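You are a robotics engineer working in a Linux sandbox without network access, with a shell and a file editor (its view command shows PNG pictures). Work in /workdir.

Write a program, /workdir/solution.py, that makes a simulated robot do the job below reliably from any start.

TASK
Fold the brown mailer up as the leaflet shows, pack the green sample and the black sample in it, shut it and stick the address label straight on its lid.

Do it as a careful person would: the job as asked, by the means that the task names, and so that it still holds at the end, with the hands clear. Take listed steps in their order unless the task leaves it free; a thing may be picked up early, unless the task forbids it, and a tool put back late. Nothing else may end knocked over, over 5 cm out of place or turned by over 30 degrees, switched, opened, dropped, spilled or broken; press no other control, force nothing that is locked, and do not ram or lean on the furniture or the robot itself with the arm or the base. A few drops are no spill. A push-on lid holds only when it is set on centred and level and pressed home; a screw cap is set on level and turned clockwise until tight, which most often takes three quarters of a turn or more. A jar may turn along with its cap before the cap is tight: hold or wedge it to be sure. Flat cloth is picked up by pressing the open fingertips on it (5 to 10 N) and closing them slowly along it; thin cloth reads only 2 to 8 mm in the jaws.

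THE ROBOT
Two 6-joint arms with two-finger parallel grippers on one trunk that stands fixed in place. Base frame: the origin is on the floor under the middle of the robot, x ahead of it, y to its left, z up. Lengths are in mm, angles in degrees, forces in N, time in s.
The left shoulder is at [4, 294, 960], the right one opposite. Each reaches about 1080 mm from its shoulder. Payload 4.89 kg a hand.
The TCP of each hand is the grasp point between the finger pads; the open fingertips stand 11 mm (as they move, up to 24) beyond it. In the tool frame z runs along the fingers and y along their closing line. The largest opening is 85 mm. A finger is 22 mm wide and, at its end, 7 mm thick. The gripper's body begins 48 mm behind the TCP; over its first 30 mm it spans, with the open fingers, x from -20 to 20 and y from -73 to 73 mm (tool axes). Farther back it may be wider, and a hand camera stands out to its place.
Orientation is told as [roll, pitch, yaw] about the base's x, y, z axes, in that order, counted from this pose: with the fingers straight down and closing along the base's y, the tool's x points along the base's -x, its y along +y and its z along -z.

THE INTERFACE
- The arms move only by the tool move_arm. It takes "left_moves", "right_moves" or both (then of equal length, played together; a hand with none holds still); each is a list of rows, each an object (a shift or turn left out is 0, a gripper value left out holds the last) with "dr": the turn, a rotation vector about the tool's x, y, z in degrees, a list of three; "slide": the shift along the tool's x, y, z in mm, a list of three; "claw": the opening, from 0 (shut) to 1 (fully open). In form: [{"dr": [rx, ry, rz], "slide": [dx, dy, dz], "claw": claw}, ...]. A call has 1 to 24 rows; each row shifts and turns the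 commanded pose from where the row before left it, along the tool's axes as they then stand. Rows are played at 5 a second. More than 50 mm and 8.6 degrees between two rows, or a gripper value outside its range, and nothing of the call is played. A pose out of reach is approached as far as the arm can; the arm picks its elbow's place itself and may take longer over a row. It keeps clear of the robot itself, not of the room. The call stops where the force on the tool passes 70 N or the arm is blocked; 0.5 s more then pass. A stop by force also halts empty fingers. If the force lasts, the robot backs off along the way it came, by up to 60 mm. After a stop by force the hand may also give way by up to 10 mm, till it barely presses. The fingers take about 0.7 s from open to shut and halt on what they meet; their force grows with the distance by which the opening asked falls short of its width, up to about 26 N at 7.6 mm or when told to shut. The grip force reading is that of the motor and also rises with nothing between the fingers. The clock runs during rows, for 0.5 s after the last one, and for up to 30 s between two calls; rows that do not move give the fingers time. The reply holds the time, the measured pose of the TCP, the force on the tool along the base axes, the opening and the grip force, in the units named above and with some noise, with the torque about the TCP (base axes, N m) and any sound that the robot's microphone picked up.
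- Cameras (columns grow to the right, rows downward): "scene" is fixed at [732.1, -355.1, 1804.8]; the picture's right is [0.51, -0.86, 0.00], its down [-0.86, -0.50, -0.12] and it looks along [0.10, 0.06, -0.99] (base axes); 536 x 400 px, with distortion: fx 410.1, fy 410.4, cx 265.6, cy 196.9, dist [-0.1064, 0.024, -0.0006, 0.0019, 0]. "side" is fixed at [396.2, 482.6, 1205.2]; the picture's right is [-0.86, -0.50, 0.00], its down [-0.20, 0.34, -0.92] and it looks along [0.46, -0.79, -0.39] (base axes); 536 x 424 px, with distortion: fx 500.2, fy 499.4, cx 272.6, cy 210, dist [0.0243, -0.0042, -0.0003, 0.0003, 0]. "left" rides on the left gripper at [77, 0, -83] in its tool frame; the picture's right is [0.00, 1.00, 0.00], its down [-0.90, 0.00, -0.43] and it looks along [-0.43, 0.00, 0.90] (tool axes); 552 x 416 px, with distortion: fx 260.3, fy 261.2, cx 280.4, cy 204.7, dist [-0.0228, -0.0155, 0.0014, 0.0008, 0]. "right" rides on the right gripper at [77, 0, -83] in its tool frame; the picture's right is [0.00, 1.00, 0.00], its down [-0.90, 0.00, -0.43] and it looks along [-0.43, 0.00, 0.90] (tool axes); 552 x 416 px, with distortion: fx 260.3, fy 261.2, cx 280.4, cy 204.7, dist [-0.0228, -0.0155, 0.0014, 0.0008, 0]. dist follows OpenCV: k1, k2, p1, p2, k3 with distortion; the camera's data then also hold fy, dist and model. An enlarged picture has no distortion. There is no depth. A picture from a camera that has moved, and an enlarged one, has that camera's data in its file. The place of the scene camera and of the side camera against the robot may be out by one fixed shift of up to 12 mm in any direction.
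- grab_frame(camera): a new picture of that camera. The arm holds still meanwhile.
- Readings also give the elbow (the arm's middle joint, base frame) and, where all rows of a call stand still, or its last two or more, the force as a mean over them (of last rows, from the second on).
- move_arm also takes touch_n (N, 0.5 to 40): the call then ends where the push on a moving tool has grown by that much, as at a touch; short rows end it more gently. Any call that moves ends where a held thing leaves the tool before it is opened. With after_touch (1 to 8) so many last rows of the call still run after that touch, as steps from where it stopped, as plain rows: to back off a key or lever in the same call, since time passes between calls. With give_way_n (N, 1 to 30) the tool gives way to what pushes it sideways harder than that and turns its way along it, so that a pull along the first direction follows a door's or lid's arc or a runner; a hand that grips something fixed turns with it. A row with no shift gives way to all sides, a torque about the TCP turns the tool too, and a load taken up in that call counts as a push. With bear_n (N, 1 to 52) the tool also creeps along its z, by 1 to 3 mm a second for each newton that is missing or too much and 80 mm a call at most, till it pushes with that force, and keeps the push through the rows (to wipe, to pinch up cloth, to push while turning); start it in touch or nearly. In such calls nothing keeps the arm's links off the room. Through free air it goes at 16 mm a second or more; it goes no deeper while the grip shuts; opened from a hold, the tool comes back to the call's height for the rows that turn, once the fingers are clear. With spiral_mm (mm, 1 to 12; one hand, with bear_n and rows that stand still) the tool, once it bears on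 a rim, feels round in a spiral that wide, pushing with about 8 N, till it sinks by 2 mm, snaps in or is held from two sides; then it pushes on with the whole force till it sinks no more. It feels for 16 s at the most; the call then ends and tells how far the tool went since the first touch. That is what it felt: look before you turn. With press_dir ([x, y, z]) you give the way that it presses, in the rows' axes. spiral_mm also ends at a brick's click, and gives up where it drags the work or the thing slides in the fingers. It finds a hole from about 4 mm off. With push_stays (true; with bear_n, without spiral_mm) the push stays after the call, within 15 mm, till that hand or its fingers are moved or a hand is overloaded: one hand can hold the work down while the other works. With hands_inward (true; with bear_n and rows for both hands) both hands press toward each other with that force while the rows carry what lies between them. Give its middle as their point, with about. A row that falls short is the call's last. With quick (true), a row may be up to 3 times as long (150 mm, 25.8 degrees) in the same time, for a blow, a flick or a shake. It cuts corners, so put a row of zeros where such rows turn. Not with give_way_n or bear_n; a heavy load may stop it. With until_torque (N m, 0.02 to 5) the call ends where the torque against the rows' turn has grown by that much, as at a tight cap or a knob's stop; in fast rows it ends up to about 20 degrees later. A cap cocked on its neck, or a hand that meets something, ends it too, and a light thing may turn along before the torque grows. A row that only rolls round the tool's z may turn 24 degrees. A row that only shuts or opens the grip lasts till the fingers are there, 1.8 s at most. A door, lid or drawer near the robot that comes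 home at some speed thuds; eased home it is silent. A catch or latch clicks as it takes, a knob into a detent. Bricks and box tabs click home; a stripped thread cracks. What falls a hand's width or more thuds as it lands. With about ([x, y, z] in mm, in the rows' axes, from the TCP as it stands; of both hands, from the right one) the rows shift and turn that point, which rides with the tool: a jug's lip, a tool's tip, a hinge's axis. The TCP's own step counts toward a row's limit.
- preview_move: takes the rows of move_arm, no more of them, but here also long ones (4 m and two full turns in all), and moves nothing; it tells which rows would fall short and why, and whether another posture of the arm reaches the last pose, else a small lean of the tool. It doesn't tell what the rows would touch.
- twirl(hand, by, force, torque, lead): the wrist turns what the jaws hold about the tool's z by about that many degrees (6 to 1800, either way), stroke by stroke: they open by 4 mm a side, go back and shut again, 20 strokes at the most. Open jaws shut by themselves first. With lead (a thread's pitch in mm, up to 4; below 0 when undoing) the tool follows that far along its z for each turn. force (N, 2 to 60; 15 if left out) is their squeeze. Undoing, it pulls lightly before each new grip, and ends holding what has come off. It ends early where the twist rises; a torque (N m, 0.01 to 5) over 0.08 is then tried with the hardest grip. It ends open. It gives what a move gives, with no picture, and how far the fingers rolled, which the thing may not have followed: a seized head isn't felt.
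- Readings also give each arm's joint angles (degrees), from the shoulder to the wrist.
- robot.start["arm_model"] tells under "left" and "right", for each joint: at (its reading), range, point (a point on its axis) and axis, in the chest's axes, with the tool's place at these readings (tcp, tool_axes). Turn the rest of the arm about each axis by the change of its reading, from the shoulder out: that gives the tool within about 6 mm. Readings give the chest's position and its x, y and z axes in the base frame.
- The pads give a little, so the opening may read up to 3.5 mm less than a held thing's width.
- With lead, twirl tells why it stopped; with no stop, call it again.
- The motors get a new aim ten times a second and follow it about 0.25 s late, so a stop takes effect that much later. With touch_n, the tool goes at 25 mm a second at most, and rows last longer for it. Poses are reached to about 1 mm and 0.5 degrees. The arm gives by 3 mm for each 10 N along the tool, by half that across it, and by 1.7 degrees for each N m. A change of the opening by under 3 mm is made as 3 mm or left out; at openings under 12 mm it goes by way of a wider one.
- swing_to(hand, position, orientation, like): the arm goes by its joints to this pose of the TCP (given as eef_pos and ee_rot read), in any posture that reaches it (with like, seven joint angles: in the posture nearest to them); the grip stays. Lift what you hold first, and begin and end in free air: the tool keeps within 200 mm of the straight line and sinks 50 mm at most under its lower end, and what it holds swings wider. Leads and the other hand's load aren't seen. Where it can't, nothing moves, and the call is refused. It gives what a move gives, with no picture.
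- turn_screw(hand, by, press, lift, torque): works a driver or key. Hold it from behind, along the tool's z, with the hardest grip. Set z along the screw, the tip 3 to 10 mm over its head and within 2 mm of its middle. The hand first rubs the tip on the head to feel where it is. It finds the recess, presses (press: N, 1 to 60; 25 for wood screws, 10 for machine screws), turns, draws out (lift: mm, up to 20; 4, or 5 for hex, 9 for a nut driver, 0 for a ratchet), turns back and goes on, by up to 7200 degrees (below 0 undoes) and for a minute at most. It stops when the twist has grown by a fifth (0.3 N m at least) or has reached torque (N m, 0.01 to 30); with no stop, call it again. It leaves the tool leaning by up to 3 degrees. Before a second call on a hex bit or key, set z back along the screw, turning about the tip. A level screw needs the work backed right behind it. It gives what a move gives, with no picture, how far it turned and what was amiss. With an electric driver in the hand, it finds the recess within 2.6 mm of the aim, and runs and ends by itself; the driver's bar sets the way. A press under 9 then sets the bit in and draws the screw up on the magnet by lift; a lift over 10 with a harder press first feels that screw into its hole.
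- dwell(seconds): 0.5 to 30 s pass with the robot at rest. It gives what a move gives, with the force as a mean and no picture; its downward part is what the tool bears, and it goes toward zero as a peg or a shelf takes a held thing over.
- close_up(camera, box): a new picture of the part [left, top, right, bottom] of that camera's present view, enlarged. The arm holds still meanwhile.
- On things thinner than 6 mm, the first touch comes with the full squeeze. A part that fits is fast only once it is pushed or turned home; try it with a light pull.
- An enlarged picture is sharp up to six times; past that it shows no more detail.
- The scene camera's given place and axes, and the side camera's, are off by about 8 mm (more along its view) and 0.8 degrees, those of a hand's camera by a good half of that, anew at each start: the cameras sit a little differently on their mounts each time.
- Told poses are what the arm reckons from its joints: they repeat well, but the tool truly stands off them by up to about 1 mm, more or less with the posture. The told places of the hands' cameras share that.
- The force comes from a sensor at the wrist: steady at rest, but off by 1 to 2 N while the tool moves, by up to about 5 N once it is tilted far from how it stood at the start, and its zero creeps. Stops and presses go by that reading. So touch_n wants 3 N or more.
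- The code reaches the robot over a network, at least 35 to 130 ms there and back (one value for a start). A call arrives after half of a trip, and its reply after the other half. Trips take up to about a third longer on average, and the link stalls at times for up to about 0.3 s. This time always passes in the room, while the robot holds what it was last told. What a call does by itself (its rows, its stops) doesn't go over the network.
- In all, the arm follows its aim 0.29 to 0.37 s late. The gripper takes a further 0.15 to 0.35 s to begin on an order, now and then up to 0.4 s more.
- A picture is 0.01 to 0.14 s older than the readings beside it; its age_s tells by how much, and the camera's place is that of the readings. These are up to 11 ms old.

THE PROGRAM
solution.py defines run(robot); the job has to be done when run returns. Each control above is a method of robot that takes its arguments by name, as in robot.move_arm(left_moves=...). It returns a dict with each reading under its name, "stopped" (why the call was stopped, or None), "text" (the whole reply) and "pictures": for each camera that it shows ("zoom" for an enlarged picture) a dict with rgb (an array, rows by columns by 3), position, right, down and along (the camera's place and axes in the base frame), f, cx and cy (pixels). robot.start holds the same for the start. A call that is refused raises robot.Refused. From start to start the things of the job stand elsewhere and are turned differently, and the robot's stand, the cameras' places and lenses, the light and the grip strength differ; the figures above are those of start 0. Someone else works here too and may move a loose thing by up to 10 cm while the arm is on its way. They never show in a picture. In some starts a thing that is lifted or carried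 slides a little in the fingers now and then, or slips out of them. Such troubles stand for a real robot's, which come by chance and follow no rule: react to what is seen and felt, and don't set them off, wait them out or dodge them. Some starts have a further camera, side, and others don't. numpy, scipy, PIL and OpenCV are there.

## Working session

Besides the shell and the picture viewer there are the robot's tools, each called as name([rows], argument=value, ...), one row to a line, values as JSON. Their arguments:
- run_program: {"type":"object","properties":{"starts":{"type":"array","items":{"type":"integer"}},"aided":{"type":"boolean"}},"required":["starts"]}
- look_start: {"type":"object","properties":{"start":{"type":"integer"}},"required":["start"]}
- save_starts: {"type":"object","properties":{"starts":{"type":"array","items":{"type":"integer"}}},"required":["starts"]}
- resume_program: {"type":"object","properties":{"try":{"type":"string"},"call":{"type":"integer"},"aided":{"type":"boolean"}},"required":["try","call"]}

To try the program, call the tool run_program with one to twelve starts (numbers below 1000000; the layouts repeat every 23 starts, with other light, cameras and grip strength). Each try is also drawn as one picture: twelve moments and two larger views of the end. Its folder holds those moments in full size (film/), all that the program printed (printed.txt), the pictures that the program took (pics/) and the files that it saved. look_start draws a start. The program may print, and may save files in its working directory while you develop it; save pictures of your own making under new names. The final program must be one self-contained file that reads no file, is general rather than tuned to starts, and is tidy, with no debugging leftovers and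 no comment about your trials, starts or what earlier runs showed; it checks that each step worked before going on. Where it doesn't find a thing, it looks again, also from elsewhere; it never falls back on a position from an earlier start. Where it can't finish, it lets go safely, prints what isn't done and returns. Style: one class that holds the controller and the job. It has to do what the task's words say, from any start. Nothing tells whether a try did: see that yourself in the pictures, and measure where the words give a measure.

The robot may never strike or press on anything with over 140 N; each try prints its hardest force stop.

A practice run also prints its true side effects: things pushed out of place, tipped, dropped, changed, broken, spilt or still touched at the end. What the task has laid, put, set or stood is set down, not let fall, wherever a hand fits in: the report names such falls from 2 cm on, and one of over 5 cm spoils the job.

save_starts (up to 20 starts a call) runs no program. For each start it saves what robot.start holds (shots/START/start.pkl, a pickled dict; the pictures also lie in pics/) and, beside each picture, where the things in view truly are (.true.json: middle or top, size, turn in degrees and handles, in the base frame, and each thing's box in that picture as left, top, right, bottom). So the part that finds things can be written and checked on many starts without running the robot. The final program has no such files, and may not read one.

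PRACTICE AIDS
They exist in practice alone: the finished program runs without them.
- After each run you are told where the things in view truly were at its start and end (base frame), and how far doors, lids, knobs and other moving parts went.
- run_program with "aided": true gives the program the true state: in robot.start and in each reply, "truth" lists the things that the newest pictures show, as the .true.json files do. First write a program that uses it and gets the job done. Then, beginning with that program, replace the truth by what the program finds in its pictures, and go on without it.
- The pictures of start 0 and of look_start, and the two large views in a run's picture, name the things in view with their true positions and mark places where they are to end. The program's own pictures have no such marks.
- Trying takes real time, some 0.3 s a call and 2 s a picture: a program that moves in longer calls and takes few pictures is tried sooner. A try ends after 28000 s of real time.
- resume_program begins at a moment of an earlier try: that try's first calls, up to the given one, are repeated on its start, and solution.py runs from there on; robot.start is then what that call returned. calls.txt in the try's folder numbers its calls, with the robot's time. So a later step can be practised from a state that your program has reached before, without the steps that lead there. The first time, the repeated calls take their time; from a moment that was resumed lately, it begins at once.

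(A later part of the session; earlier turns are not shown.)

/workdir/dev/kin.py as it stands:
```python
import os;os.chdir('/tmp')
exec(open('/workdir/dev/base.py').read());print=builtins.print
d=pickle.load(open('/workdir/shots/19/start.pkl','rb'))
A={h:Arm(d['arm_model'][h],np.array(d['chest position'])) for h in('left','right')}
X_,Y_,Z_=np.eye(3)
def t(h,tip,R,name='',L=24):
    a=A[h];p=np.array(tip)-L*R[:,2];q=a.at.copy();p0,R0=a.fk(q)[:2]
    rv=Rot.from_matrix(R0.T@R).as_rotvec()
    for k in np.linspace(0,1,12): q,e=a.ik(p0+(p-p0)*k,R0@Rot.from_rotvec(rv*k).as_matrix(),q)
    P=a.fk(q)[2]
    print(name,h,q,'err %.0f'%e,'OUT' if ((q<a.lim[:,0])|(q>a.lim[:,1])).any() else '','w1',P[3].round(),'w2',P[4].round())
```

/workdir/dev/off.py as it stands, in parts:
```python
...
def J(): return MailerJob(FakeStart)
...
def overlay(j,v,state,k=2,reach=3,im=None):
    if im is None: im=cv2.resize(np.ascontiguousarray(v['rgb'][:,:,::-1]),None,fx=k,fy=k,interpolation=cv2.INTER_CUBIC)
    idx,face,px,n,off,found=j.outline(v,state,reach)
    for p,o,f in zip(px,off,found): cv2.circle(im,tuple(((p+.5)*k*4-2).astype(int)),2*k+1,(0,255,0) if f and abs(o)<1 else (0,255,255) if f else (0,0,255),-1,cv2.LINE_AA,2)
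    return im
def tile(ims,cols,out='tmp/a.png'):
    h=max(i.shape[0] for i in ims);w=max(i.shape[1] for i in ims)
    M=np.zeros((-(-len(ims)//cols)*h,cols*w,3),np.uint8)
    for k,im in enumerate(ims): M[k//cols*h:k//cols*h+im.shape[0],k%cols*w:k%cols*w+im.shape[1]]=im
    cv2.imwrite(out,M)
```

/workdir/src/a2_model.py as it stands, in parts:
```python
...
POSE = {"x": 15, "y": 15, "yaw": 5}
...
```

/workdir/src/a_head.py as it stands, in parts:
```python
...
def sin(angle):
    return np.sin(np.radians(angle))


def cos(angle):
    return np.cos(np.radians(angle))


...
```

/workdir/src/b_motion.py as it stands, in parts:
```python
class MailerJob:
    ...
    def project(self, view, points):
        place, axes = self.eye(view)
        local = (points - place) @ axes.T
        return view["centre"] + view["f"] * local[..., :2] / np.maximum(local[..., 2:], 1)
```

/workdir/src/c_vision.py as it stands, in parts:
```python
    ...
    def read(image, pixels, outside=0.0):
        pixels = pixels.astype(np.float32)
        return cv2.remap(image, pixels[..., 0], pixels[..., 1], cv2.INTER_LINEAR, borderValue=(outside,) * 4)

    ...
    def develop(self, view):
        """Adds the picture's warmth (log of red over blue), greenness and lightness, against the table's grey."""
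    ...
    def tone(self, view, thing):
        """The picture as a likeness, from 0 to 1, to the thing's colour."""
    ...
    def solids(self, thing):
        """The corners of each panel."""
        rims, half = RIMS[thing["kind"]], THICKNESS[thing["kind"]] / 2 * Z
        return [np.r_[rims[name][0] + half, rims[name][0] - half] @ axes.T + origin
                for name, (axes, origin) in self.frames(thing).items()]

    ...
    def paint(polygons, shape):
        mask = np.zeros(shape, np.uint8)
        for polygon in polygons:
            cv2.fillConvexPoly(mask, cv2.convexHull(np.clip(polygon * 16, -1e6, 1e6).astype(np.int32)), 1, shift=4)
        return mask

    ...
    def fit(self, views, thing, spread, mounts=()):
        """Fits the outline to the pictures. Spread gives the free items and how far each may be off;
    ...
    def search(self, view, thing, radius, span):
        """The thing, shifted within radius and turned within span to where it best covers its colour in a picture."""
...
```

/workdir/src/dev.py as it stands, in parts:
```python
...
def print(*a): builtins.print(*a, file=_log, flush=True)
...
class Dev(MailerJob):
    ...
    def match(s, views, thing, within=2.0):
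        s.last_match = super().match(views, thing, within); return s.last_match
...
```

run_program(starts=[26,25,38,42,44], aided=true)

```text
start 26: the program ran to its end; ended at 77 s after 57 calls; force stops 0; side effects: none; picture: runs/044_start26/film.png
truly, at the start (base frame, mm): brown mailer middle [736.0, -434.0, 731.0], turned -88.0 degrees; green sample middle [653.0, -154.0, 738.0], turned 96.0 degrees; brown mailer inside top [740.0, -434.0, 733.0], turned -88.0 degrees; black sample middle [792.0, -169.0, 738.0], turned 9.0 degrees; address label middle [792.0, -656.0, 806.0], turned -122.0 degrees; brown mailer front wall middle [665.0, -437.0, 731.0], turned to 0.0 degrees (shut 90.0, open 0.0); brown mailer right front ear middle [670.0, -534.0, 731.0], turned to -0.0 degrees (shut 90.0, open 0.0); brown mailer left front ear middle [663.0, -339.0, 731.0], turned to -0.0 degrees (shut 90.0, open 0.0); brown mailer left inner wall middle [730.0, -257.0, 731.0], turned to -0.0 degrees (shut 90.0, open 0.0); brown mailer left wall top middle [731.0, -289.0, 731.0], turned to -0.0 degrees (shut 90.0, open 0.0); brown mailer right outer wall middle [740.0, -547.0, 731.0], turned to -0.0 degrees (shut 90.0, open 0.0); brown mailer right wall top middle [741.0, -580.0, 731.0], turned to -0.0 degrees (shut 90.0, open 0.0)
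truly, at the end (base frame, mm): brown mailer middle [736.0, -434.0, 731.0], turned -88.0 degrees; green sample middle [756.0, 110.0, 738.0], turned -180.0 degrees; brown mailer inside top [740.0, -434.0, 733.0], turned -88.0 degrees; black sample middle [792.0, -169.0, 738.0], turned 9.0 degrees; address label middle [792.0, -656.0, 806.0], turned -122.0 degrees; brown mailer front wall middle [665.0, -437.0, 731.0], turned to 0.0 degrees (shut 90.0, open 0.0); brown mailer left front ear middle [663.0, -339.0, 731.0], turned to -0.0 degrees (shut 90.0, open 0.0); brown mailer right front ear middle [670.0, -534.0, 731.0], turned to -0.0 degrees (shut 90.0, open 0.0); brown mailer left outer wall middle [732.0, -322.0, 731.0], turned to -0.0 degrees (shut 90.0, open 0.0); brown mailer left wall top middle [731.0, -289.0, 731.0], turned to -0.0 degrees (shut 90.0, open 0.0); brown mailer left inner wall middle [730.0, -257.0, 731.0], turned to -0.0 degrees (shut 90.0, open 0.0); brown mailer right outer wall middle [740.0, -547.0, 731.0], turned to -0.0 degrees (shut 90.0, open 0.0); brown mailer right wall top middle [741.0, -580.0, 731.0], turned to -0.0 degrees (shut 90.0, open 0.0); brown mailer left back ear middle [802.0, -335.0, 731.0], turned to 0.0 degrees (shut 90.0, open 0.0); brown mailer back wall middle [807.0, -432.0, 731.0], turned to -0.0 degrees (shut 90.0, open 0.0); brown mailer right inner wall middle [742.0, -612.0, 731.0], turned to -0.0 degrees (shut 90.0, open 0.0)
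truly, parts that move: brown mailer front wall turns from 90 (shut) to 0 (open) degrees: 0 at the start, 0 to 0 on the way, 0 at the end; brown mailer right front ear turns from 90 (shut) to 0 (open) degrees: -0 at the start, -0 to -0 on the way, -0 at the end; brown mailer left front ear turns from 90 (shut) to 0 (open) degrees: -0 at the start, -0 to -0 on the way, -0 at the end; brown mailer left inner wall turns from 90 (shut) to 0 (open) degrees: -0 at the start, -0 to -0 on the way, -0 at the end; brown mailer left wall top turns from 90 (shut) to 0 (open) degrees: -0 at the start, -0 to -0 on the way, -0 at the end; brown mailer right outer wall turns from 90 (shut) to 0 (open) degrees: -0 at the start, -0 to -0 on the way, -0 at the end; brown mailer right wall top turns from 90 (shut) to 0 (open) degrees: -0 at the start, -0 to -0 on the way, -0 at the end; brown mailer left outer wall turns from 90 (shut) to 0 (open) degrees: -0 at the start, -0 to -0 on the way, -0 at the end

start 25: the program ran to its end; ended at 82 s after 65 calls; force stops 0; side effects: none; picture: runs/044_start25/film.png
truly, at the start (base frame, mm): brown mailer middle [756.0, -356.0, 731.0], turned 138.0 degrees; green sample middle [716.0, -15.0, 738.0], turned 151.0 degrees; brown mailer inside top [753.0, -359.0, 733.0], turned 138.0 degrees; black sample middle [745.0, -147.0, 738.0], turned 175.0 degrees; address label middle [672.0, -696.0, 806.0], turned -67.0 degrees; brown mailer right lid wing middle [593.0, -396.0, 731.0], turned to 0.0 degrees (shut 90.0, open 0.0); brown mailer tuck flap middle [617.0, -508.0, 731.0], turned to -0.0 degrees (shut 90.0, open 0.0); brown mailer lid middle [661.0, -460.0, 731.0], turned to -0.0 degrees (shut 90.0,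 open 0.0); brown mailer right back ear middle [637.0, -341.0, 731.0], turned to 0.0 degrees (shut 90.0, open 0.0); brown mailer right inner wall middle [625.0, -236.0, 731.0], turned to -0.0 degrees (shut 90.0, open 0.0); brown mailer back wall middle [708.0, -409.0, 731.0], turned to -0.0 degrees (shut 90.0, open 0.0); brown mailer right wall top middle [648.0, -258.0, 731.0], turned to -0.0 degrees (shut 90.0, open 0.0); brown mailer right outer wall middle [672.0, -280.0, 731.0], turned to -0.0 degrees (shut 90.0, open 0.0); brown mailer left lid wing middle [730.0, -522.0, 731.0], turned to 0.0 degrees (shut 90.0, open 0.0); brown mailer right front ear middle [730.0, -239.0, 731.0], turned to -0.0 degrees (shut 90.0, open 0.0); brown mailer left back ear middle [781.0, -473.0, 731.0], turned to 0.0 degrees (shut 90.0, open 0.0)
truly, at the end (base frame, mm): brown mailer middle [756.0, -356.0, 731.0], turned 138.0 degrees; green sample middle [756.0, 108.0, 738.0], turned 180.0 degrees; brown mailer inside top [753.0, -359.0, 733.0], turned 138.0 degrees; black sample middle [745.0, -147.0, 738.0], turned 175.0 degrees; address label middle [672.0, -696.0, 806.0], turned -67.0 degrees; brown mailer right lid wing middle [593.0, -396.0, 731.0], turned to 0.0 degrees (shut 90.0, open 0.0); brown mailer right back ear middle [637.0, -341.0, 731.0], turned to 0.0 degrees (shut 90.0, open 0.0); brown mailer tuck flap middle [617.0, -508.0, 731.0], turned to -0.0 degrees (shut 90.0, open 0.0); brown mailer lid middle [661.0, -460.0, 731.0], turned to -0.0 degrees (shut 90.0, open 0.0); brown mailer right inner wall middle [625.0, -236.0, 731.0], turned to -0.0 degrees (shut 90.0, open 0.0); brown mailer right wall top middle [648.0, -258.0, 731.0], turned to -0.0 degrees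 (shut 90.0, open 0.0); brown mailer right outer wall middle [672.0, -280.0, 731.0], turned to -0.0 degrees (shut 90.0, open 0.0); brown mailer back wall middle [708.0, -409.0, 731.0], turned to -0.0 degrees (shut 90.0, open 0.0); brown mailer left lid wing middle [730.0, -522.0, 731.0], turned to 0.0 degrees (shut 90.0, open 0.0); brown mailer right front ear middle [730.0, -239.0, 731.0], turned to -0.0 degrees (shut 90.0, open 0.0); brown mailer left back ear middle [781.0, -473.0, 731.0], turned to 0.0 degrees (shut 90.0, open 0.0)
truly, parts that move: brown mailer right lid wing turns from 90 (shut) to 0 (open) degrees: 0 at the start, 0 to 0 on the way, 0 at the end; brown mailer tuck flap turns from 90 (shut) to 0 (open) degrees: -0 at the start, -0 to -0 on the way, -0 at the end; brown mailer lid turns from 90 (shut) to 0 (open) degrees: -0 at the start, -0 to -0 on the way, -0 at the end; brown mailer right back ear turns from 90 (shut) to 0 (open) degrees: 0 at the start, 0 to 0 on the way, 0 at the end; brown mailer right inner wall turns from 90 (shut) to 0 (open) degrees: -0 at the start, -0 to -0 on the way, -0 at the end; brown mailer back wall turns from 90 (shut) to 0 (open) degrees: -0 at the start, -0 to -0 on the way, -0 at the end; brown mailer right wall top turns from 90 (shut) to 0 (open) degrees: -0 at the start, -0 to -0 on the way, -0 at the end; brown mailer right outer wall turns from 90 (shut) to 0 (open) degrees: -0 at the start, -0 to -0 on the way, -0 at the end

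start 38: the program ran to its end; ended at 834 s after 529 calls; force stops 0; side effects: ml mailer on the floor; picture: runs/044_start38/film.png
truly, at the start (base frame, mm): brown mailer middle [723.0, -459.0, 731.0], turned -101.0 degrees; green sample middle [676.0, -246.0, 738.0], turned 6.0 degrees; brown mailer inside top [727.0, -459.0, 733.0], turned -101.0 degrees; black sample middle [705.0, -75.0, 738.0], turned -22.0 degrees; address label middle [760.0, -758.0, 806.0], turned -73.0 degrees; brown mailer right front ear middle [636.0, -541.0, 731.0], turned to -0.0 degrees (shut 90.0, open 0.0); brown mailer front wall middle [654.0, -445.0, 731.0], turned to 0.0 degrees (shut 90.0, open 0.0); brown mailer left inner wall middle [758.0, -284.0, 731.0], turned to -0.0 degrees (shut 90.0, open 0.0); brown mailer right outer wall middle [701.0, -569.0, 731.0], turned to -0.0 degrees (shut 90.0, open 0.0); brown mailer right wall top middle [695.0, -602.0, 731.0], turned to -0.0 degrees (shut 90.0, open 0.0); brown mailer left front ear middle [674.0, -349.0, 731.0], turned to -0.0 degrees (shut 90.0, open 0.0); brown mailer right inner wall middle [689.0, -633.0, 731.0], turned to -0.0 degrees (shut 90.0, open 0.0); brown mailer left wall top middle [752.0, -315.0, 731.0], turned to -0.0 degrees (shut 90.0, open 0.0); brown mailer left outer wall middle [745.0, -348.0, 731.0], turned to -0.0 degrees (shut 90.0, open 0.0)
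truly, at the end (base frame, mm): brown mailer middle [422.0, -308.0, 43.0], turned 56.0 degrees; green sample middle [372.0, -314.0, 12.0], turned 42.0 degrees; brown mailer inside top [421.0, -307.0, 39.0], turned 56.0 degrees; black sample middle [758.0, 107.0, 738.0], turned 0.0 degrees; address label middle [760.0, -758.0, 806.0], turned -73.0 degrees
truly, parts that move: brown mailer right front ear turns from 90 (shut) to 0 (open) degrees: -0 at the start, -14.4 to 162.1 on the way, 89.3 at the end; brown mailer front wall turns from 90 (shut) to 0 (open) degrees: 0 at the start, 0 to 143.4 on the way, 91 at the end; brown mailer left inner wall turns from 90 (shut) to 0 (open) degrees: -0 at the start, -0 to 109.5 on the way, 55.3 at the end; brown mailer right outer wall turns from 90 (shut) to 0 (open) degrees: -0 at the start, -0.2 to 90.5 on the way, 89.5 at the end; brown mailer right wall top turns from 90 (shut) to 0 (open) degrees: -0 at the start, -0.1 to 99.9 on the way, 92.4 at the end; brown mailer left front ear turns from 90 (shut) to 0 (open) degrees: -0 at the start, -14.4 to 156.7 on the way, 87.5 at the end; brown mailer right inner wall turns from 90 (shut) to 0 (open) degrees: -0 at the start, -0 to 109.4 on the way, 86.8 at the end; brown mailer left wall top turns from 90 (shut) to 0 (open) degrees: -0 at the start, -0.1 to 99.5 on the way, 66.5 at the end

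start 42: the program ran to its end; ended at 795 s after 513 calls; force stops 0; side effects: none; picture: runs/044_start42/film.png
truly, at the start (base frame, mm): brown mailer middle [732.0, -298.0, 731.0], turned 67.0 degrees; green sample middle [799.0, 75.0, 738.0], turned 1.0 degrees; brown mailer inside top [729.0, -297.0, 733.0], turned 67.0 degrees; black sample middle [932.0, 37.0, 738.0], turned 160.0 degrees; address label middle [809.0, -570.0, 806.0], turned -59.0 degrees; brown mailer left lid wing middle [567.0, -329.0, 731.0], turned to 0.0 degrees (shut 90.0, open 0.0); brown mailer left back ear middle [630.0, -361.0, 731.0], turned to 0.0 degrees (shut 90.0, open 0.0); brown mailer left inner wall middle [662.0, -462.0, 731.0], turned to -0.0 degrees (shut 90.0, open 0.0); brown mailer left wall top middle [675.0, -432.0, 731.0], turned to -0.0 degrees (shut 90.0, open 0.0); brown mailer left outer wall middle [688.0, -402.0, 731.0], turned to -0.0 degrees (shut 90.0, open 0.0); brown mailer lid middle [603.0, -243.0, 731.0], turned to -0.0 degrees (shut 90.0, open 0.0); brown mailer back wall middle [667.0, -270.0, 731.0], turned to -0.0 degrees (shut 90.0, open 0.0); brown mailer tuck flap middle [543.0, -217.0, 731.0], turned to -0.0 degrees (shut 90.0, open 0.0); brown mailer left front ear middle [757.0, -415.0, 731.0], turned to -0.0 degrees (shut 90.0, open 0.0); brown mailer right lid wing middle [641.0, -158.0, 731.0], turned to 0.0 degrees (shut 90.0, open 0.0); brown mailer front wall middle [797.0, -326.0, 731.0], turned to -0.0 degrees (shut 90.0, open 0.0)
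truly, at the end (base frame, mm): brown mailer middle [658.0, -149.0, 731.0], turned -95.0 degrees; green sample middle [656.0, -149.0, 741.0], turned -95.0 degrees; brown mailer inside top [662.0, -149.0, 733.0], turned -95.0 degrees; black sample middle [657.0, -150.0, 758.0], turned 84.0 degrees; address label middle [657.0, -176.0, 790.0], turned -86.0 degrees; brown mailer right wall top middle [650.0, -229.0, 790.0], turned to 92.3 degrees (shut 90.0, open 0.0); brown mailer left wall top middle [665.0, -69.0, 790.0], turned to 93.6 degrees (shut 90.0, open 0.0); brown mailer right front ear middle [626.0, -226.0, 759.0], turned to 89.3 degrees (shut 90.0, open 0.0); brown mailer left front ear middle [641.0, -67.0, 759.0], turned to 89.3 degrees (shut 90.0, open 0.0); brown mailer right outer wall middle [650.0, -232.0, 761.0], turned to 89.5 degrees (shut 90.0, open 0.0); brown mailer right inner wall middle [651.0, -225.0, 762.0], turned to 87.0 degrees (shut 90.0, open 0.0); brown mailer right lid wing middle [654.0, -219.0, 768.0], turned to 95.0 degrees (shut 90.0, open 0.0); brown mailer left outer wall middle [665.0, -66.0, 761.0], turned to 89.5 degrees (shut 90.0, open 0.0); brown mailer left inner wall middle [664.0, -73.0, 761.0], turned to 85.7 degrees (shut 90.0, open 0.0); brown mailer left lid wing middle [666.0, -80.0, 768.0], turned to 96.0 degrees (shut 90.0, open 0.0); brown mailer right back ear middle [674.0, -231.0, 759.0], turned to 89.3 degrees (shut 90.0, open 0.0)
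truly, parts that move: brown mailer left lid wing turns from 90 (shut) to 0 (open) degrees: 0 at the start, 0 to 168.4 on the way, 96 at the end; brown mailer left back ear turns from 90 (shut) to 0 (open) degrees: 0 at the start, -20.3 to 156 on the way, 89.3 at the end; brown mailer left inner wall turns from 90 (shut) to 0 (open) degrees: -0 at the start, -0.1 to 109.5 on the way, 85.7 at the end; brown mailer left wall top turns from 90 (shut) to 0 (open) degrees: -0 at the start, -0.1 to 99.3 on the way, 93.6 at the end; brown mailer left outer wall turns from 90 (shut) to 0 (open) degrees: -0 at the start, -0.2 to 90.4 on the way, 89.5 at the end; brown mailer lid turns from 90 (shut) to 0 (open) degrees: -0 at the start, -1.5 to 91.5 on the way, 91.5 at the end; brown mailer back wall turns from 90 (shut) to 0 (open) degrees: -0 at the start, -0.2 to 145.3 on the way, 91.3 at the end; brown mailer tuck flap turns from 90 (shut) to 0 (open) degrees: -0 at the start, -0 to 121.5 on the way, 88.1 at the end

start 44: the program ran to its end; ended at 91 s after 63 calls; force stops 0; side effects: none; picture: runs/044_start44/film.png
truly, at the start (base frame, mm): brown mailer middle [757.0, -318.0, 731.0], turned -72.0 degrees; green sample middle [891.0, -32.0, 738.0], turned 10.0 degrees; brown mailer inside top [761.0, -317.0, 733.0], turned -72.0 degrees; black sample middle [960.0, -127.0, 738.0], turned 152.0 degrees; address label middle [886.0, -549.0, 806.0], turned -112.0 degrees; brown mailer left inner wall middle [701.0, -149.0, 731.0], turned to -0.0 degrees (shut 90.0, open 0.0); brown mailer right front ear middle [722.0, -432.0, 731.0], turned to -0.0 degrees (shut 90.0, open 0.0); brown mailer left wall top middle [711.0, -179.0,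 731.0], turned to -0.0 degrees (shut 90.0, open 0.0); brown mailer front wall middle [690.0, -340.0, 731.0], turned to 0.0 degrees (shut 90.0, open 0.0); brown mailer left outer wall middle [722.0, -211.0, 731.0], turned to -0.0 degrees (shut 90.0, open 0.0); brown mailer left front ear middle [661.0, -247.0, 731.0], turned to -0.0 degrees (shut 90.0, open 0.0); brown mailer right outer wall middle [793.0, -425.0, 731.0], turned to -0.0 degrees (shut 90.0, open 0.0); brown mailer right wall top middle [803.0, -456.0, 731.0], turned to -0.0 degrees (shut 90.0, open 0.0)
truly, at the end (base frame, mm): brown mailer middle [757.0, -318.0, 731.0], turned -72.0 degrees; green sample middle [806.0, 110.0, 738.0], turned 0.0 degrees; brown mailer inside top [761.0, -317.0, 733.0], turned -72.0 degrees; black sample middle [927.0, 30.0, 738.0], turned 171.0 degrees; address label middle [886.0, -549.0, 806.0], turned -112.0 degrees; brown mailer front wall middle [690.0, -340.0, 731.0], turned to 0.0 degrees (shut 90.0, open 0.0); brown mailer left front ear middle [661.0, -247.0, 731.0], turned to -0.0 degrees (shut 90.0, open 0.0); brown mailer right front ear middle [722.0, -432.0, 731.0], turned to -0.0 degrees (shut 90.0, open 0.0); brown mailer left outer wall middle [722.0, -211.0, 731.0], turned to -0.0 degrees (shut 90.0, open 0.0); brown mailer right outer wall middle [793.0, -425.0, 731.0], turned to -0.0 degrees (shut 90.0, open 0.0); brown mailer left wall top middle [711.0, -179.0, 731.0], turned to -0.0 degrees (shut 90.0, open 0.0); brown mailer right wall top middle [803.0, -456.0, 731.0], turned to -0.0 degrees (shut 90.0, open 0.0); brown mailer left inner wall middle [701.0, -149.0, 731.0], turned to -0.0 degrees (shut 90.0, open 0.0); brown mailer right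 inner wall middle [813.0, -487.0, 731.0], turned to -0.0 degrees (shut 90.0, open 0.0); brown mailer back wall middle [825.0, -296.0, 731.0], turned to -0.0 degrees (shut 90.0, open 0.0); brown mailer left back ear middle [792.0, -204.0, 731.0], turned to 0.0 degrees (shut 90.0, open 0.0)
truly, parts that move: brown mailer left inner wall turns from 90 (shut) to 0 (open) degrees: -0 at the start, -0 to -0 on the way, -0 at the end; brown mailer right front ear turns from 90 (shut) to 0 (open) degrees: -0 at the start, -0 to -0 on the way, -0 at the end; brown mailer left wall top turns from 90 (shut) to 0 (open) degrees: -0 at the start, -0 to -0 on the way, -0 at the end; brown mailer front wall turns from 90 (shut) to 0 (open) degrees: 0 at the start, 0 to 0 on the way, 0 at the end; brown mailer left outer wall turns from 90 (shut) to 0 (open) degrees: -0 at the start, -0 to -0 on the way, -0 at the end; brown mailer left front ear turns from 90 (shut) to 0 (open) degrees: -0 at the start, -0 to -0 on the way, -0 at the end; brown mailer right outer wall turns from 90 (shut) to 0 (open) degrees: -0 at the start, -0 to -0 on the way, -0 at the end; brown mailer right wall top turns from 90 (shut) to 0 (open) degrees: -0 at the start, -0 to -0 on the way, -0 at the end
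```

```bash
cd /workdir; for d in runs/044*; do echo "#### $d $(wc -l < $d/log.txt)"; cut -c1-140 $d/log.txt | head -70; done | head -230
```

```text
#### runs/044_start25 13
== #0 t0 find the blank
  #12 calibrate err(-0.3 -0.3 -0.3) m0.98 table 730.0 edge 596
== #12 t13 make room
  #23 pick left green sample at 718 -13 tilt 0 err(0.7 0.2 0.0) gap 54.0
  #35 pick FAILED m0.48 err(0.6 0.8 -0.2)
Moving the black sample aside: the black sample has been moved
  #44 pick FAILED m0.48 err(0.6 0.7 -0.1)
Moving the black sample aside: the black sample has been moved
  #53 pick FAILED m0.44 err(0.5 0.8 -0.0)
Moving the black sample aside: the black sample has been moved
  #62 pick FAILED m0.50 err(0.6 0.8 0.0)
Moving the black sample aside: the black sample has been moved
Giving up: Moving the black sample aside failed four times. Not done: make room.
#### runs/044_start26 13
== #0 t0 find the blank
  #12 calibrate err(-1.0 -1.1 0.0) m0.97 table 730.0 edge 594
== #12 t13 make room
  #23 pick left green sample at 654 -153 tilt 0 err(-1.5 0.9 0.2) gap 53.8
  #33 pick FAILED m0.37 err(-0.6 -0.3 2.0)
Moving the black sample aside: the black sample has been moved
  #40 pick FAILED m0.42 err(-0.7 -0.2 1.8)
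Moving the black sample aside: the black sample has been moved
  #47 pick FAILED m0.46 err(-0.6 -0.2 1.8)
Moving the black sample aside: the black sample has been moved
  #54 pick FAILED m0.33 err(-0.7 -0.3 1.9)
Moving the black sample aside: the black sample has been moved
Giving up: Moving the black sample aside failed four times. Not done: make room.
#### runs/044_start38 66
== #0 t0 find the blank
  #13 calibrate err(0.3 0.6 -0.0) m0.97 table 730.0 edge 596
== #13 t14 make room
  #21 pick FAILED m0.52 err(0.3 1.0 -1.0)
Moving the black sample aside: the black sample has been moved
  #33 pick left black sample at 706 -72 tilt 0 err(-0.3 0.9 0.7) gap 54.0
  #48 pick left green sample at 676 -244 tilt 12 err(-0.2 -0.9 -0.3) gap 54.0
== #53 t68 lay the blank out
  #57 t71 locate d127 y-458 yaw-101.0 err(0.4 0.6 -0.0) m0.97 FW=1/0 BW=-0/-0
    #67 text: stopped in row 3 (right hand): the held thing left the tool; the commanded pose is now the measured one
  #80 t110 locate d65 y-149 yaw91.2 err(-0.6 0.8 0.2) m0.90 FW=-1 BW=-2
  #97 calibrate err(0.3 0.4 -0.1) m0.84 table 730.4 edge 598
== #97 t132 back wall
  #118 t174 locate d66 y-150 yaw90.4 err(-0.3 0.1 0.4) m0.89 FW=-1 BW=89 L=-5/1 RBE=0/-9 LBE=0/-9
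== #118 t174 front wall
    #129 text: stopped in row 13 (right hand): the held thing left the tool; the commanded pose is now the measured one
    #130 text: the right forearm leant on something, up to 12 N
    #131 text: the right forearm leant on something, up to 11 N | stopped in row 3 (right hand): the held thing left the tool; the commanded
    #132 text: the right forearm leant on something, up to 10 N
    #136 text: the right forearm leant on something, up to 14 N
  #142 t215 locate d56 y-172 yaw-98.1 err(-0.4 -0.1 -0.1) m0.91 FW=-3 BW=78 RBE=-1/-9
    #157 text: stopped in row 10 (right hand): the held thing left the tool; the commanded pose is now the measured one
  #164 t247 locate d37 y-133 yaw-84.8 err(-0.2 1.2 0.2) m0.89 FW=-2 BW=78 LBE=-1/-9
    #174 text: stopped in row 6 (right hand): the held thing left the tool; the commanded pose is now the measured one
    #176 text: stopped in row 3 (right hand): the held thing left the tool; the commanded pose is now the measured one
    #181 text: stopped in row 4 (right hand): the held thing left the tool; the commanded pose is now the measured one
    #182 text: stopped in row 2 (right hand): the held thing left the tool; the commanded pose is now the measured one
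  #189 t280 locate d45 y-145 yaw-87.3 err(-0.9 0.8 -0.3) m0.87 FW=-2 BW=78 LBE=-1/-9
    #200 text: stopped in row 4 (right hand): the held thing left the tool; the commanded pose is now the measured one
  #211 t311 locate d52 y-150 yaw-89.1 err(-0.6 0.2 -0.1) m0.92 FW=-3 BW=77 LBE=-2/-9
  #232 t351 locate d57 y-149 yaw-90.7 err(-0.3 0.8 0.3) m0.95 FW=85 BW=77 RBE=-2/-10
== #232 t351 right ears
  #245 t368 locate d20 y-150 yaw-90.0 err(-0.8 0.5 0.0) m0.92 FW=86 BW=76 RBE=-2/-10
  #264 t404 locate d20 y-149 yaw-90.0 err(-0.6 0.6 0.0) m0.92 FW=78 BW=78 RFE=87/91 RBE=90/86
== #264 t404 left ears
  #283 t439 locate d20 y-150 yaw-89.9 err(-1.2 0.4 0.1) m0.95 FW=78 BW=77 LFE=87/88 LBE=92/85
== #283 t439 left outer wall
  #299 t466 locate d20 y-150 yaw-90.0 err(-0.3 0.8 -0.0) m0.94 FW=78 BW=78 LOW=44/45
== #299 t466 right outer wall
  #315 t493 locate d20 y-150 yaw-90.0 err(-0.5 0.4 0.0) m0.94 FW=78 BW=78 ROW=44/45
== #315 t493 right inner wall
  #328 t510 locate d61 y-150 yaw-89.7 err(-0.4 0.3 0.3) m0.96 FW=85 BW=78
    #340 text: stopped in row 6 (right hand): the held thing left the tool; the commanded pose is now the measured one
    #350 text: heard: click
  #357 t557 locate d60 y-151 yaw-89.7 err(0.4 0.3 0.3) m0.96 FW=87 BW=88 ROW=90/90 RWTt=84/93 RIW=95/87
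== #357 t557 left inner wall
  #387 t606 locate d61 y-149 yaw-89.7 err(0.1 0.6 0.3) m0.96 FW=89 BW=88 RWTt=84/93 RIW=95/87 LOW=49/50 LWTt=77/56 LIW=44/42
    #403 text: stopped in row 1 (left hand): the held thing left the tool; the commanded pose is now the measured one
  #418 t656 locate d61 y-151 yaw-90.5 err(0.1 0.7 -0.5) m0.97 FW=88 BW=88 RWTt=84/93 RIW=95/87 LOW=89/90 LWTt=84/70 LIW=95/108
== #418 t656 back wall upright
== #418 t656 pack the green sample
  #427 pick left green sample at 857 110 tilt 12 err(-0.1 1.5 0.4) gap 80.0
  #440 t686 locate d59 y-140 yaw-91.1 err(0.2 0.6 -0.1) m0.83 FW=90 BW=90 RWTt=84/93 RIW=95/87 LOW=87/52 LWTt=84/55 LIW=95/62
== #441 t686 pack the black sample
== #442 t686 left wing
  #459 t716 locate d58 y-141 yaw-91.3 err(0.1 0.4 -0.3) m0.84 FW=88 BW=91 RWTt=84/93 RIW=95/87 LLW=101/96 LOW=88/52 LWTt=84/56 LIW=95/63
== #459 t716 right wing
  #476 t745 locate d58 y-141 yaw-91.4 err(-0.2 0.5 0.6) m0.84 FW=90 BW=91 RLW=99/97 RWTt=84/93 RIW=95/87 LOW=87/51 LWTt=84/56 LIW=95/63
== #476 t745 tuck flap
  #494 t774 locate d60 y-141 yaw-91.1 err(0.4 1.2 -0.1) m0.84 FW=90 BW=90 TF=58/56 RWTt=84/92 RIW=95/87 LOW=88/51 LWTt=84/56 LIW=95/64
== #494 t774 shut the lid
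    #503 text: stopped in row 6 (left hand): the held thing left the tool; the commanded pose is now the measured one
    #520 text: stopped in row 3 (right hand): the held thing left the tool; the commanded pose is now the measured one
    #522 text: heard: thud, thud, thud
  #529 t832 locate d60 y-141 yaw-91.1 err(236.4 167.2 32.9) m0.21 FW=90 BW=90 L=-0 TF=58
Giving up: the mailer isn't to be made out. Not done: shut the lid.
#### runs/044_start42 59
== #0 t0 find the blank
  #12 calibrate err(0.5 -0.1 -0.1) m0.96 table 730.0 edge 597
== #12 t13 make room
  #23 pick left green sample at 800 77 tilt 0 err(0.7 -0.8 0.7) gap 54.0
  #38 pick left black sample at 932 39 tilt 24 err(-1.8 -0.3 0.2) gap 54.0
== #43 t52 lay the blank out
  #47 t55 locate d135 y-298 yaw66.9 err(0.4 -0.1 -0.1) m0.95 FW=0 BW=0/-0
    #58 text: stopped in row 10 (right hand): the held thing left the tool; the commanded pose is now the measured one
  #69 t89 locate d74 y-150 yaw90.9 err(-1.2 1.0 -0.1) m0.90 FW=-0 BW=-1
  #86 calibrate err(-0.4 0.3 -0.4) m0.92 table 730.1 edge 599
== #86 t110 back wall
  #107 t152 locate d74 y-151 yaw90.2 err(-0.3 -0.1 0.2) m0.96 FW=-1 BW=84 LBE=-0/-8
== #107 t152 front wall
    #118 text: stopped in row 6 (right hand): the held thing left the tool; the commanded pose is now the measured one
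    #120 text: the right forearm leant on something, up to 11 N
    #124 text: the right forearm leant on something, up to 15 N
  #130 t192 locate d51 y-168 yaw-98.1 err(-0.6 -0.6 -0.1) m0.91 FW=-2 BW=81
    #141 text: stopped in row 3 (right hand): the held thing left the tool; the commanded pose is now the measured one
  #152 t222 locate d56 y-149 yaw-90.7 err(-0.0 -0.6 0.3) m0.93 FW=-2 BW=77
  #174 t261 locate d63 y-147 yaw-93.4 err(0.7 -0.4 -0.4) m0.96 FW=79 BW=78 RFE=-1/-8
== #174 t261 right ears
  #187 t280 locate d19 y-150 yaw-90.4 err(-0.8 -0.4 -0.4) m0.94 FW=82 BW=76 RFE=-0/-8
  #206 t315 locate d18 y-150 yaw-90.3 err(-0.8 -0.1 -0.3) m0.96 FW=79 BW=76 RFE=87/89 RBE=88/86
== #206 t315 left ears
  #225 t351 locate d18 y-150 yaw-90.4 err(-0.4 -0.4 -0.4) m0.97 FW=80 BW=77 LFE=87/90 LBE=89
== #225 t351 left outer wall
  #241 t378 locate d18 y-151 yaw-90.6 err(-0.5 0.3 -0.6) m0.96 FW=79 BW=77 LOW=45/45
== #241 t378 right outer wall
  #257 t404 locate d18 y-150 yaw-90.4 err(-0.4 -0.5 -0.4) m0.96 FW=79 BW=78 ROW=45/45
== #257 t404 right inner wall
  #270 t421 locate d62 y-149 yaw-90.3 err(0.5 0.0 -0.3) m0.98 FW=82 BW=78
    #286 text: heard: click
  #298 t466 locate d62 y-149 yaw-90.3 err(-0.1 -0.2 -0.3) m0.99 FW=85 BW=87 ROW=90/90 RWTt=84/93 RIW=95/86
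== #298 t466 left inner wall
    #319 text: heard: click
  #326 t512 locate d62 y-149 yaw-90.7 err(0.4 -0.2 -0.7) m0.99 FW=90 BW=88 RWTt=84/93 RIW=95/86 LOW=89/90 LWTt=84/94 LIW=95/85
== #326 t512 back wall upright
== #326 t512 pack the green sample
  #335 pick left green sample at 757 109 tilt 12 err(0.4 1.3 -0.2) gap 80.0
  #348 t540 locate d62 y-149 yaw-90.7 err(0.4 -0.2 -0.7) m0.99 FW=90 BW=89 RWTt=84/93 RIW=95/86 LWTt=84/94 LIW=95/85
== #349 t540 pack the black sample
  #358 pick left black sample at 861 109 tilt 12 err(0.0 -0.1 -0.5) gap 80.0
    #359 text: stopped in row 18 (left hand): the held thing left the tool; the commanded pose is now the measured one
Packing the black sample: the load slipped out of the fingers
  #365 t560 locate d62 y-149 yaw-90.7 err(0.4 -0.2 -0.7) m0.99 FW=90 BW=89 RWTt=84/93 RIW=95/86 LWTt=84/94 LIW=95/85
  #374 pick left black sample at 659 26 tilt 12 err(-0.1 0.1 -0.2) gap 80.0
  #387 t584 locate d62 y-149 yaw-90.7 err(0.4 -0.3 -0.7) m0.99 FW=90 BW=89 RWTt=84/93 RIW=95/87 LWTt=84/94 LIW=95/85
== #388 t584 left wing
  #405 t613 locate d62 y-149 yaw-90.7 err(0.2 -0.1 0.3) m0.99 FW=90 BW=89 RWTt=84/93 RIW=95/87 LLW=96/96 LWTt=84/94 LIW=95/85
== #405 t613 right wing
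  #422 t643 locate d62 y-149 yaw-91.1 err(-0.1 -0.7 -0.1) m0.99 FW=90 BW=91 RLW=98/95 RWTt=84/93 RIW=95/87 LWTt=84/94 LIW=95/85
== #422 t643 tuck flap
  #440 t672 locate d65 y-148 yaw-91.3 err(0.2 -0.4 -0.3) m0.98 FW=90 BW=91 TF=59/55 RWTt=84/93 RIW=95/87 LWTt=84/94 LIW=95/86
== #440 t672 shut the lid
    #455 text: stopped in row 4 (right hand): the held thing left the tool; the commanded pose is now the measured one
  #472 t723 locate d58 y-150 yaw-94.9 err(0.8 -0.6 0.1) m1.00 FW=90 BW=91 L=92 TF=88 RWTt=84/92 RIW=95/87 LWTt=84/94 LIW=95/86
== #472 t723 stick the label on
  #512 t794 locate d59 y-149 yaw-95.2 err(-0.2 -0.1 -0.2) m1.00 FW=90 BW=91 RWTt=84/92 RIW=95/87 LWTt=84/94 LIW=95/86
The mailer is folded, packed, shut and labelled.
#### runs/044_start44 14
== #0 t0 find the blank
  #12 calibrate err(-0.0 0.1 0.2) m0.99 table 730.0 edge 648
== #12 t13 make room
  #23 pick right green sample at 893 -32 tilt 12 err(1.9 -1.9 -0.3) gap 54.0
  #38 pick right black sample at 960 -128 tilt 35 err(0.0 -1.5 0.1) gap 54.0
    #39 text: stopped in row 11 (right hand): the held thing left the tool; the commanded pose is now the measured one
Moving the black sample aside: the load slipped out of the fingers
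  #46 pick FAILED m0.50 err(1.1 1.8 -0.3)
Moving the black sample aside: the black sample has been moved
  #53 pick FAILED m0.50 err(1.1 1.8 -0.3)
Moving the black sample aside: the black sample has been moved
  #60 pick FAILED m0.50 err(1.1 1.8 -0.2)
Moving the black sample aside: the black sample has been moved
Giving up: Moving the black sample aside failed four times. Not done: make room.
```

```bash
cd /workdir
cat > dev/t5.py <<'E'
exec(open('/workdir/dev/off.py').read())
ims=[]
for f in [sorted(glob.glob('runs/044_start%d/v/*pick*'%n))[0] for n in (25,26,38,44)]:
    d=pickle.load(open(f,'rb'));j=J()
    for k in('table','edge','mount','grey','box'): setattr(j,k,d['after'][k])
    s=d['sample']
    for v in d['views']:
        v=j.develop(dict(v));s=j.fit([v],j.search(v,s,20,8),POSE);print(f,j.match([v],s),s)
    im=overlay(j,v,s,1);ims+=[im,cv2.cvtColor((j.tone(v,s)*255).astype(np.uint8),8)]
tile(ims,2)
E
rm -f tmp/a.png; python3 dev/t5.py
```

```text
runs/044_start25/v/0035_pick.pkl 0.6153846153846154 {'kind': 'black sample', 'x': np.float64(744.4578446191708), 'y': np.float64(-145.2192704176117), 'z': 0, 'yaw': np.float64(-4.772000251815839)}
runs/044_start25/v/0035_pick.pkl 0.4807692307692308 {'kind': 'black sample', 'x': np.float64(746.7806522482437), 'y': np.float64(-145.4687760288684), 'z': 0, 'yaw': np.float64(-5.081847070933973)}
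runs/044_start26/v/0033_pick.pkl 0.36538461538461536 {'kind': 'black sample', 'x': np.float64(789.5560640928612), 'y': np.float64(-167.08754658136587), 'z': 0, 'yaw': np.float64(8.107055371584455)}
runs/044_start38/v/0021_pick.pkl 1.0 {'kind': 'black sample', 'x': np.float64(705.4785216694607), 'y': np.float64(-73.67559577218235), 'z': 0, 'yaw': np.float64(-21.562936830282613)}
runs/044_start38/v/0021_pick.pkl 0.5192307692307693 {'kind': 'black sample', 'x': np.float64(705.426341659037), 'y': np.float64(-71.711410655436), 'z': 0, 'yaw': np.float64(-22.62818356013565)}
runs/044_start44/v/0046_pick.pkl 0.5 {'kind': 'black sample', 'x': np.float64(929.1768478152177), 'y': np.float64(28.211089475393905), 'z': 0, 'yaw': np.float64(-8.905603889225699)}
```

View /workdir/tmp/a.png

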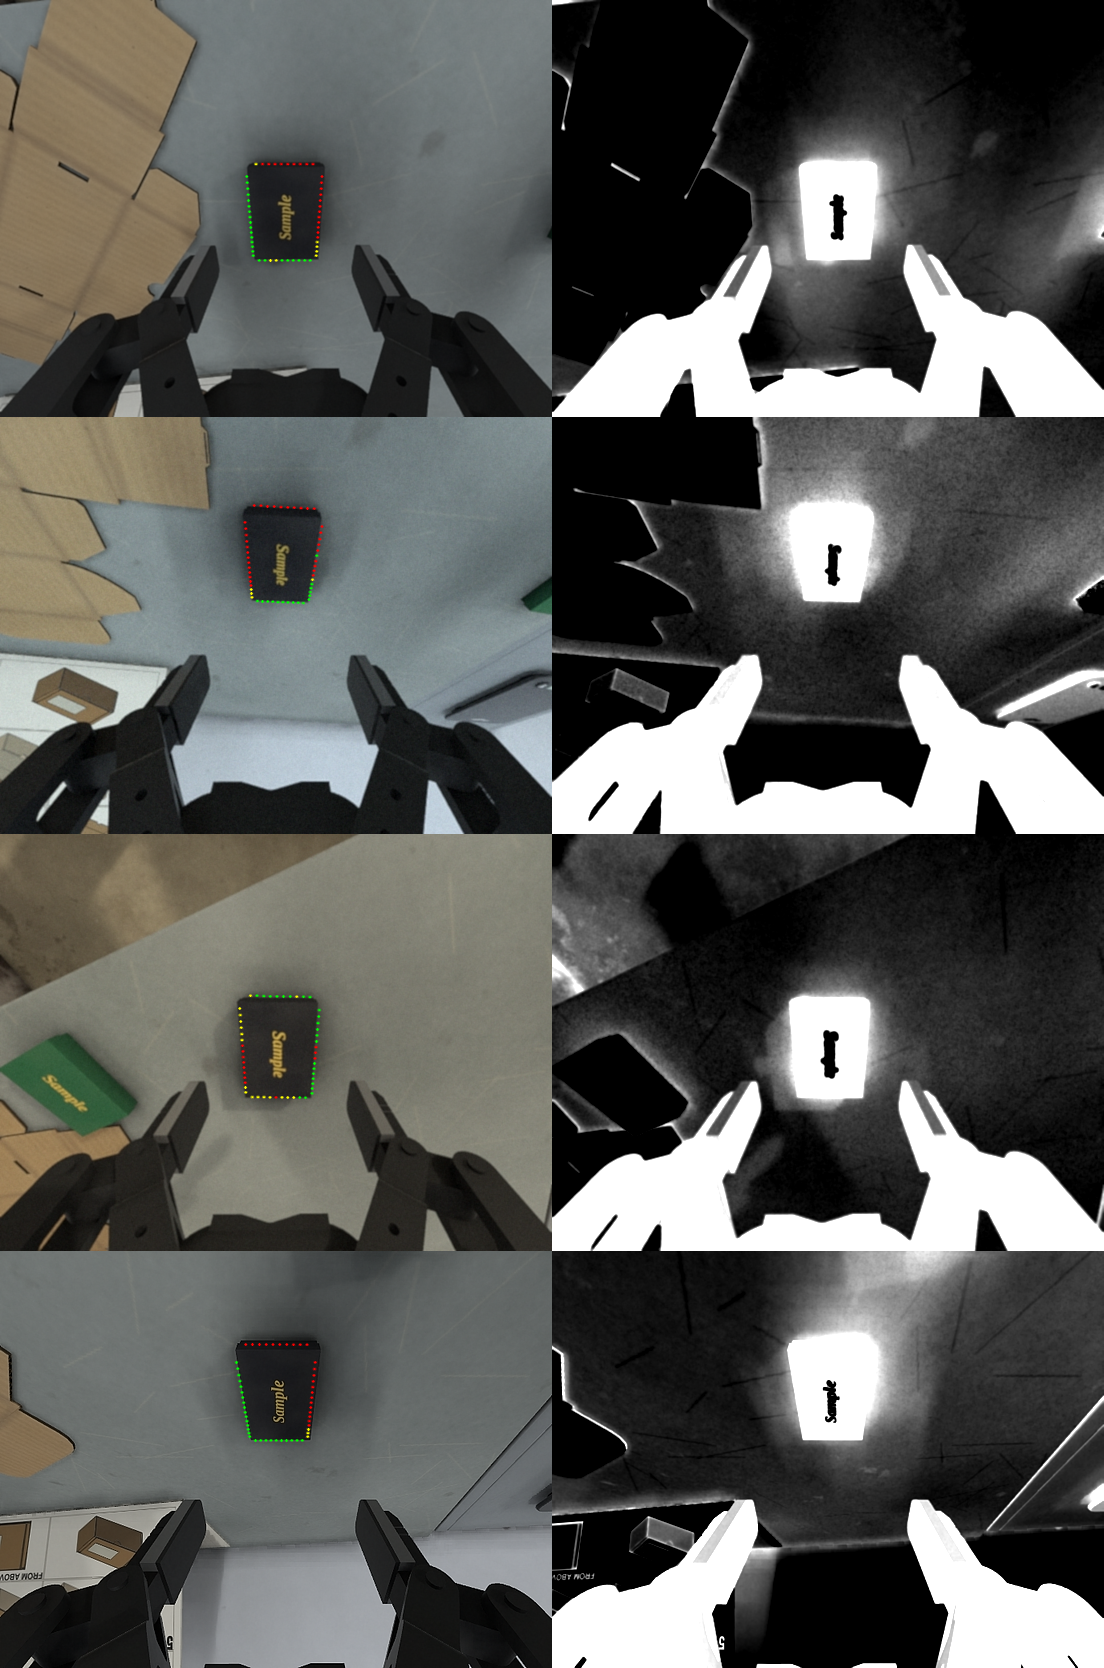

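```bash
cd /workdir; cat > dev/t5.py <<'E'
exec(open('/workdir/dev/off.py').read())
for f in [sorted(glob.glob('runs/044_start%d/v/*pick*'%n))[0] for n in (25,26,38,44)]:
    d=pickle.load(open(f,'rb'));j=J()
    for k in('table','edge','mount','grey','box'): setattr(j,k,d['after'][k])
    s=d['sample']
    for v in d['views']:
        v=j.develop(dict(v));s=j.fit([v],j.search(v,s,20,8),POSE)
        m=j.paint([j.project(v,x) for x in j.solids(s)],v['rgb'].shape[:2]);k=lambda n:np.ones((n,n),np.uint8)
        a=cv2.erode(m,k(9))>0;b=(cv2.dilate(m,k(21))-cv2.dilate(m,k(11)))>0
        print(f[5:16],np.percentile(-v['light'][a],[15,50,90])*100,np.percentile(-v['light'][b],[10,50,90,99])*100,np.median(v['rgb'][a],0),np.median(v['rgb'][b],0))
E
python3 dev/t5.py; ls runs/044_start42/film runs/044_start42/pics | head -40; sed -n 112,128p runs/044_start42/calls.txt
```

```text
044_start25 [111.5 123.3 131.1] [17.2 30.  48.6 56.7] [33. 34. 37.] [85. 91. 92.]
044_start25 [119.5 132.2 143.3] [24.7 38.1 60.6 66.3] [30. 31. 33.] [78. 83. 84.]
044_start26 [127.7 141.5 155.1] [15.2 50.4 74.8 87.3] [33. 36. 40.] [86. 95. 97.]
044_start38 [ 92.4 102.6 112. ] [ 7.1 24.4 35.8 42. ] [51. 48. 46.] [110. 109.  99.]
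044_start38 [107.7 117.6 127.3] [21.3 37.7 52.2 66.8] [43. 41. 39.] [96. 95. 86.]
044_start44 [125.2 140.1 152.2] [ 21.1  38.   92.4 119.7] [28. 28. 30.] [80. 84. 83.]
runs/044_start42/film:
00_0s.png
01_23s.png
02_65s.png
03_93s.png
04_144s.png
05_185s.png
06_266s.png
07_332s.png
08_461s.png
09_569s.png
10_746s.png
11_795s.png

runs/044_start42/pics:
000_left.json
000_left.png
000_right.json
000_right.png
000_scene.json
000_scene.png
000_side.json
000_side.png
002_zoom.json
002_zoom.png
003_zoom.json
003_zoom.png
004_zoom.json
004_zoom.png
005_zoom.json
005_zoom.png
008_zoom.json
008_zoom.png
010_zoom.json
010_zoom.png
012_zoom.json
012_zoom.png
015_zoom.json
015_zoom.png
016_zoom.json
112 158.3 s move_arm
113 160.0 s move_arm
114 162.3 s move_arm
115 164.1 s move_arm
116 167.0 s move_arm
117 170.0 s move_arm
118 172.1 s move_arm
119 178.2 s move_arm
120 180.8 s move_arm
121 180.9 s close_up
122 180.9 s close_up
123 181.0 s close_up
124 184.6 s move_arm
125 186.0 s move_arm
126 187.9 s move_arm
127 191.7 s move_arm
128 191.8 s close_up
```

```bash
cd /workdir; rm -f tmp/a.png; python3 - <<'E'
exec(open('/workdir/dev/off.py').read())
ims=[cv2.imread('runs/044_start42/'+f) for f in('film/05_185s.png','pics/121_zoom.png','pics/122_zoom.png','pics/123_zoom.png')]
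tile(ims,2)
E
cat > dev/k6.py <<'E'
exec(open('/workdir/dev/kin.py').read())
np.set_printoptions(precision=0,suppress=True,linewidth=200)
for b in (-90,-45,0,30,60,90):
    e=np.array([np.cos(np.radians(b)),np.sin(np.radians(b)),0]);z=np.array([0,0,-1.]);x=-e
    t('right',np.array([656,-150,730])+177*e,np.stack([x,np.cross(z,x),z],1),b,12)
E
python3 dev/k6.py
```

```text
-90 right [ -4.  37. 107. 144.  90.  86.] err 0  w1 [ 548. -447.  984.] w2 [ 556. -320.  984.]
-45 right [  1.  49.  81. 130.  90.  46.] err 0  w1 [ 683. -404.  984.] w2 [ 681. -277.  984.]
0 right [ 10.  59.  60. 119.  90.  10.] err 0  w1 [ 756. -292.  984.] w2 [ 734. -167.  984.]
30 right [ 16.  61.  56. 118.  90. -14.] err 0  w1 [ 749. -211.  984.] w2 [713. -90. 984.]
60 right [ 22.  58.  64. 121.  90. -38.] err 0  w1 [ 700. -152.  984.] w2 [652. -35. 984.]
90 right [ 27.  50.  78. 129.  90. -63.] err 0  w1 [ 623. -131.  984.] w2 [567. -18. 984.][ WARN:0@0.197] global loadsave.cpp:275 findDecoder imread_('runs/044_start42/pics/121_zoom.png'): can't open/read file: check file path/integrity
[ WARN:0@0.197] global loadsave.cpp:275 findDecoder imread_('runs/044_start42/pics/122_zoom.png'): can't open/read file: check file path/integrity
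[ WARN:0@0.197] global loadsave.cpp:275 findDecoder imread_('runs/044_start42/pics/123_zoom.png'): can't open/read file: check file path/integrity
Traceback (most recent call last):
  File "<stdin>", line 3, in <module>
  File "<string>", line 17, in tile
  File "<string>", line 17, in <genexpr>
AttributeError: 'NoneType' object has no attribute 'shape'
```

View /workdir/tmp/a.png

```text
The path /workdir/tmp/a.png does not exist. Please provide a valid path.
```

```bash
cd /workdir; ls runs/044_start42/pics/*png | sed -n 25,50p | xargs -n1 basename | tr '\n' ' '; python3 - <<'E'
exec(open('/workdir/dev/off.py').read())
d=pickle.load(open('runs/044_start42/v/0130_locate.pkl','rb'))
ims=[cv2.imread('runs/044_start42/film/05_185s.png')]
print(ims[0].shape)
tile(ims,1)
E
```

```text
058_zoom.png 059_zoom.png 060_zoom.png 072_zoom.png 073_zoom.png 074_zoom.png 080_zoom.png 081_zoom.png 082_zoom.png 083_zoom.png 084_zoom.png 085_zoom.png 088_zoom.png 090_zoom.png 092_zoom.png 096_zoom.png 098_zoom.png 101_zoom.png 105_zoom.png 106_zoom.png 107_zoom.png 126_zoom.png 127_zoom.png 128_zoom.png 130_zoom.png 131_zoom.png (400, 640, 3)
```

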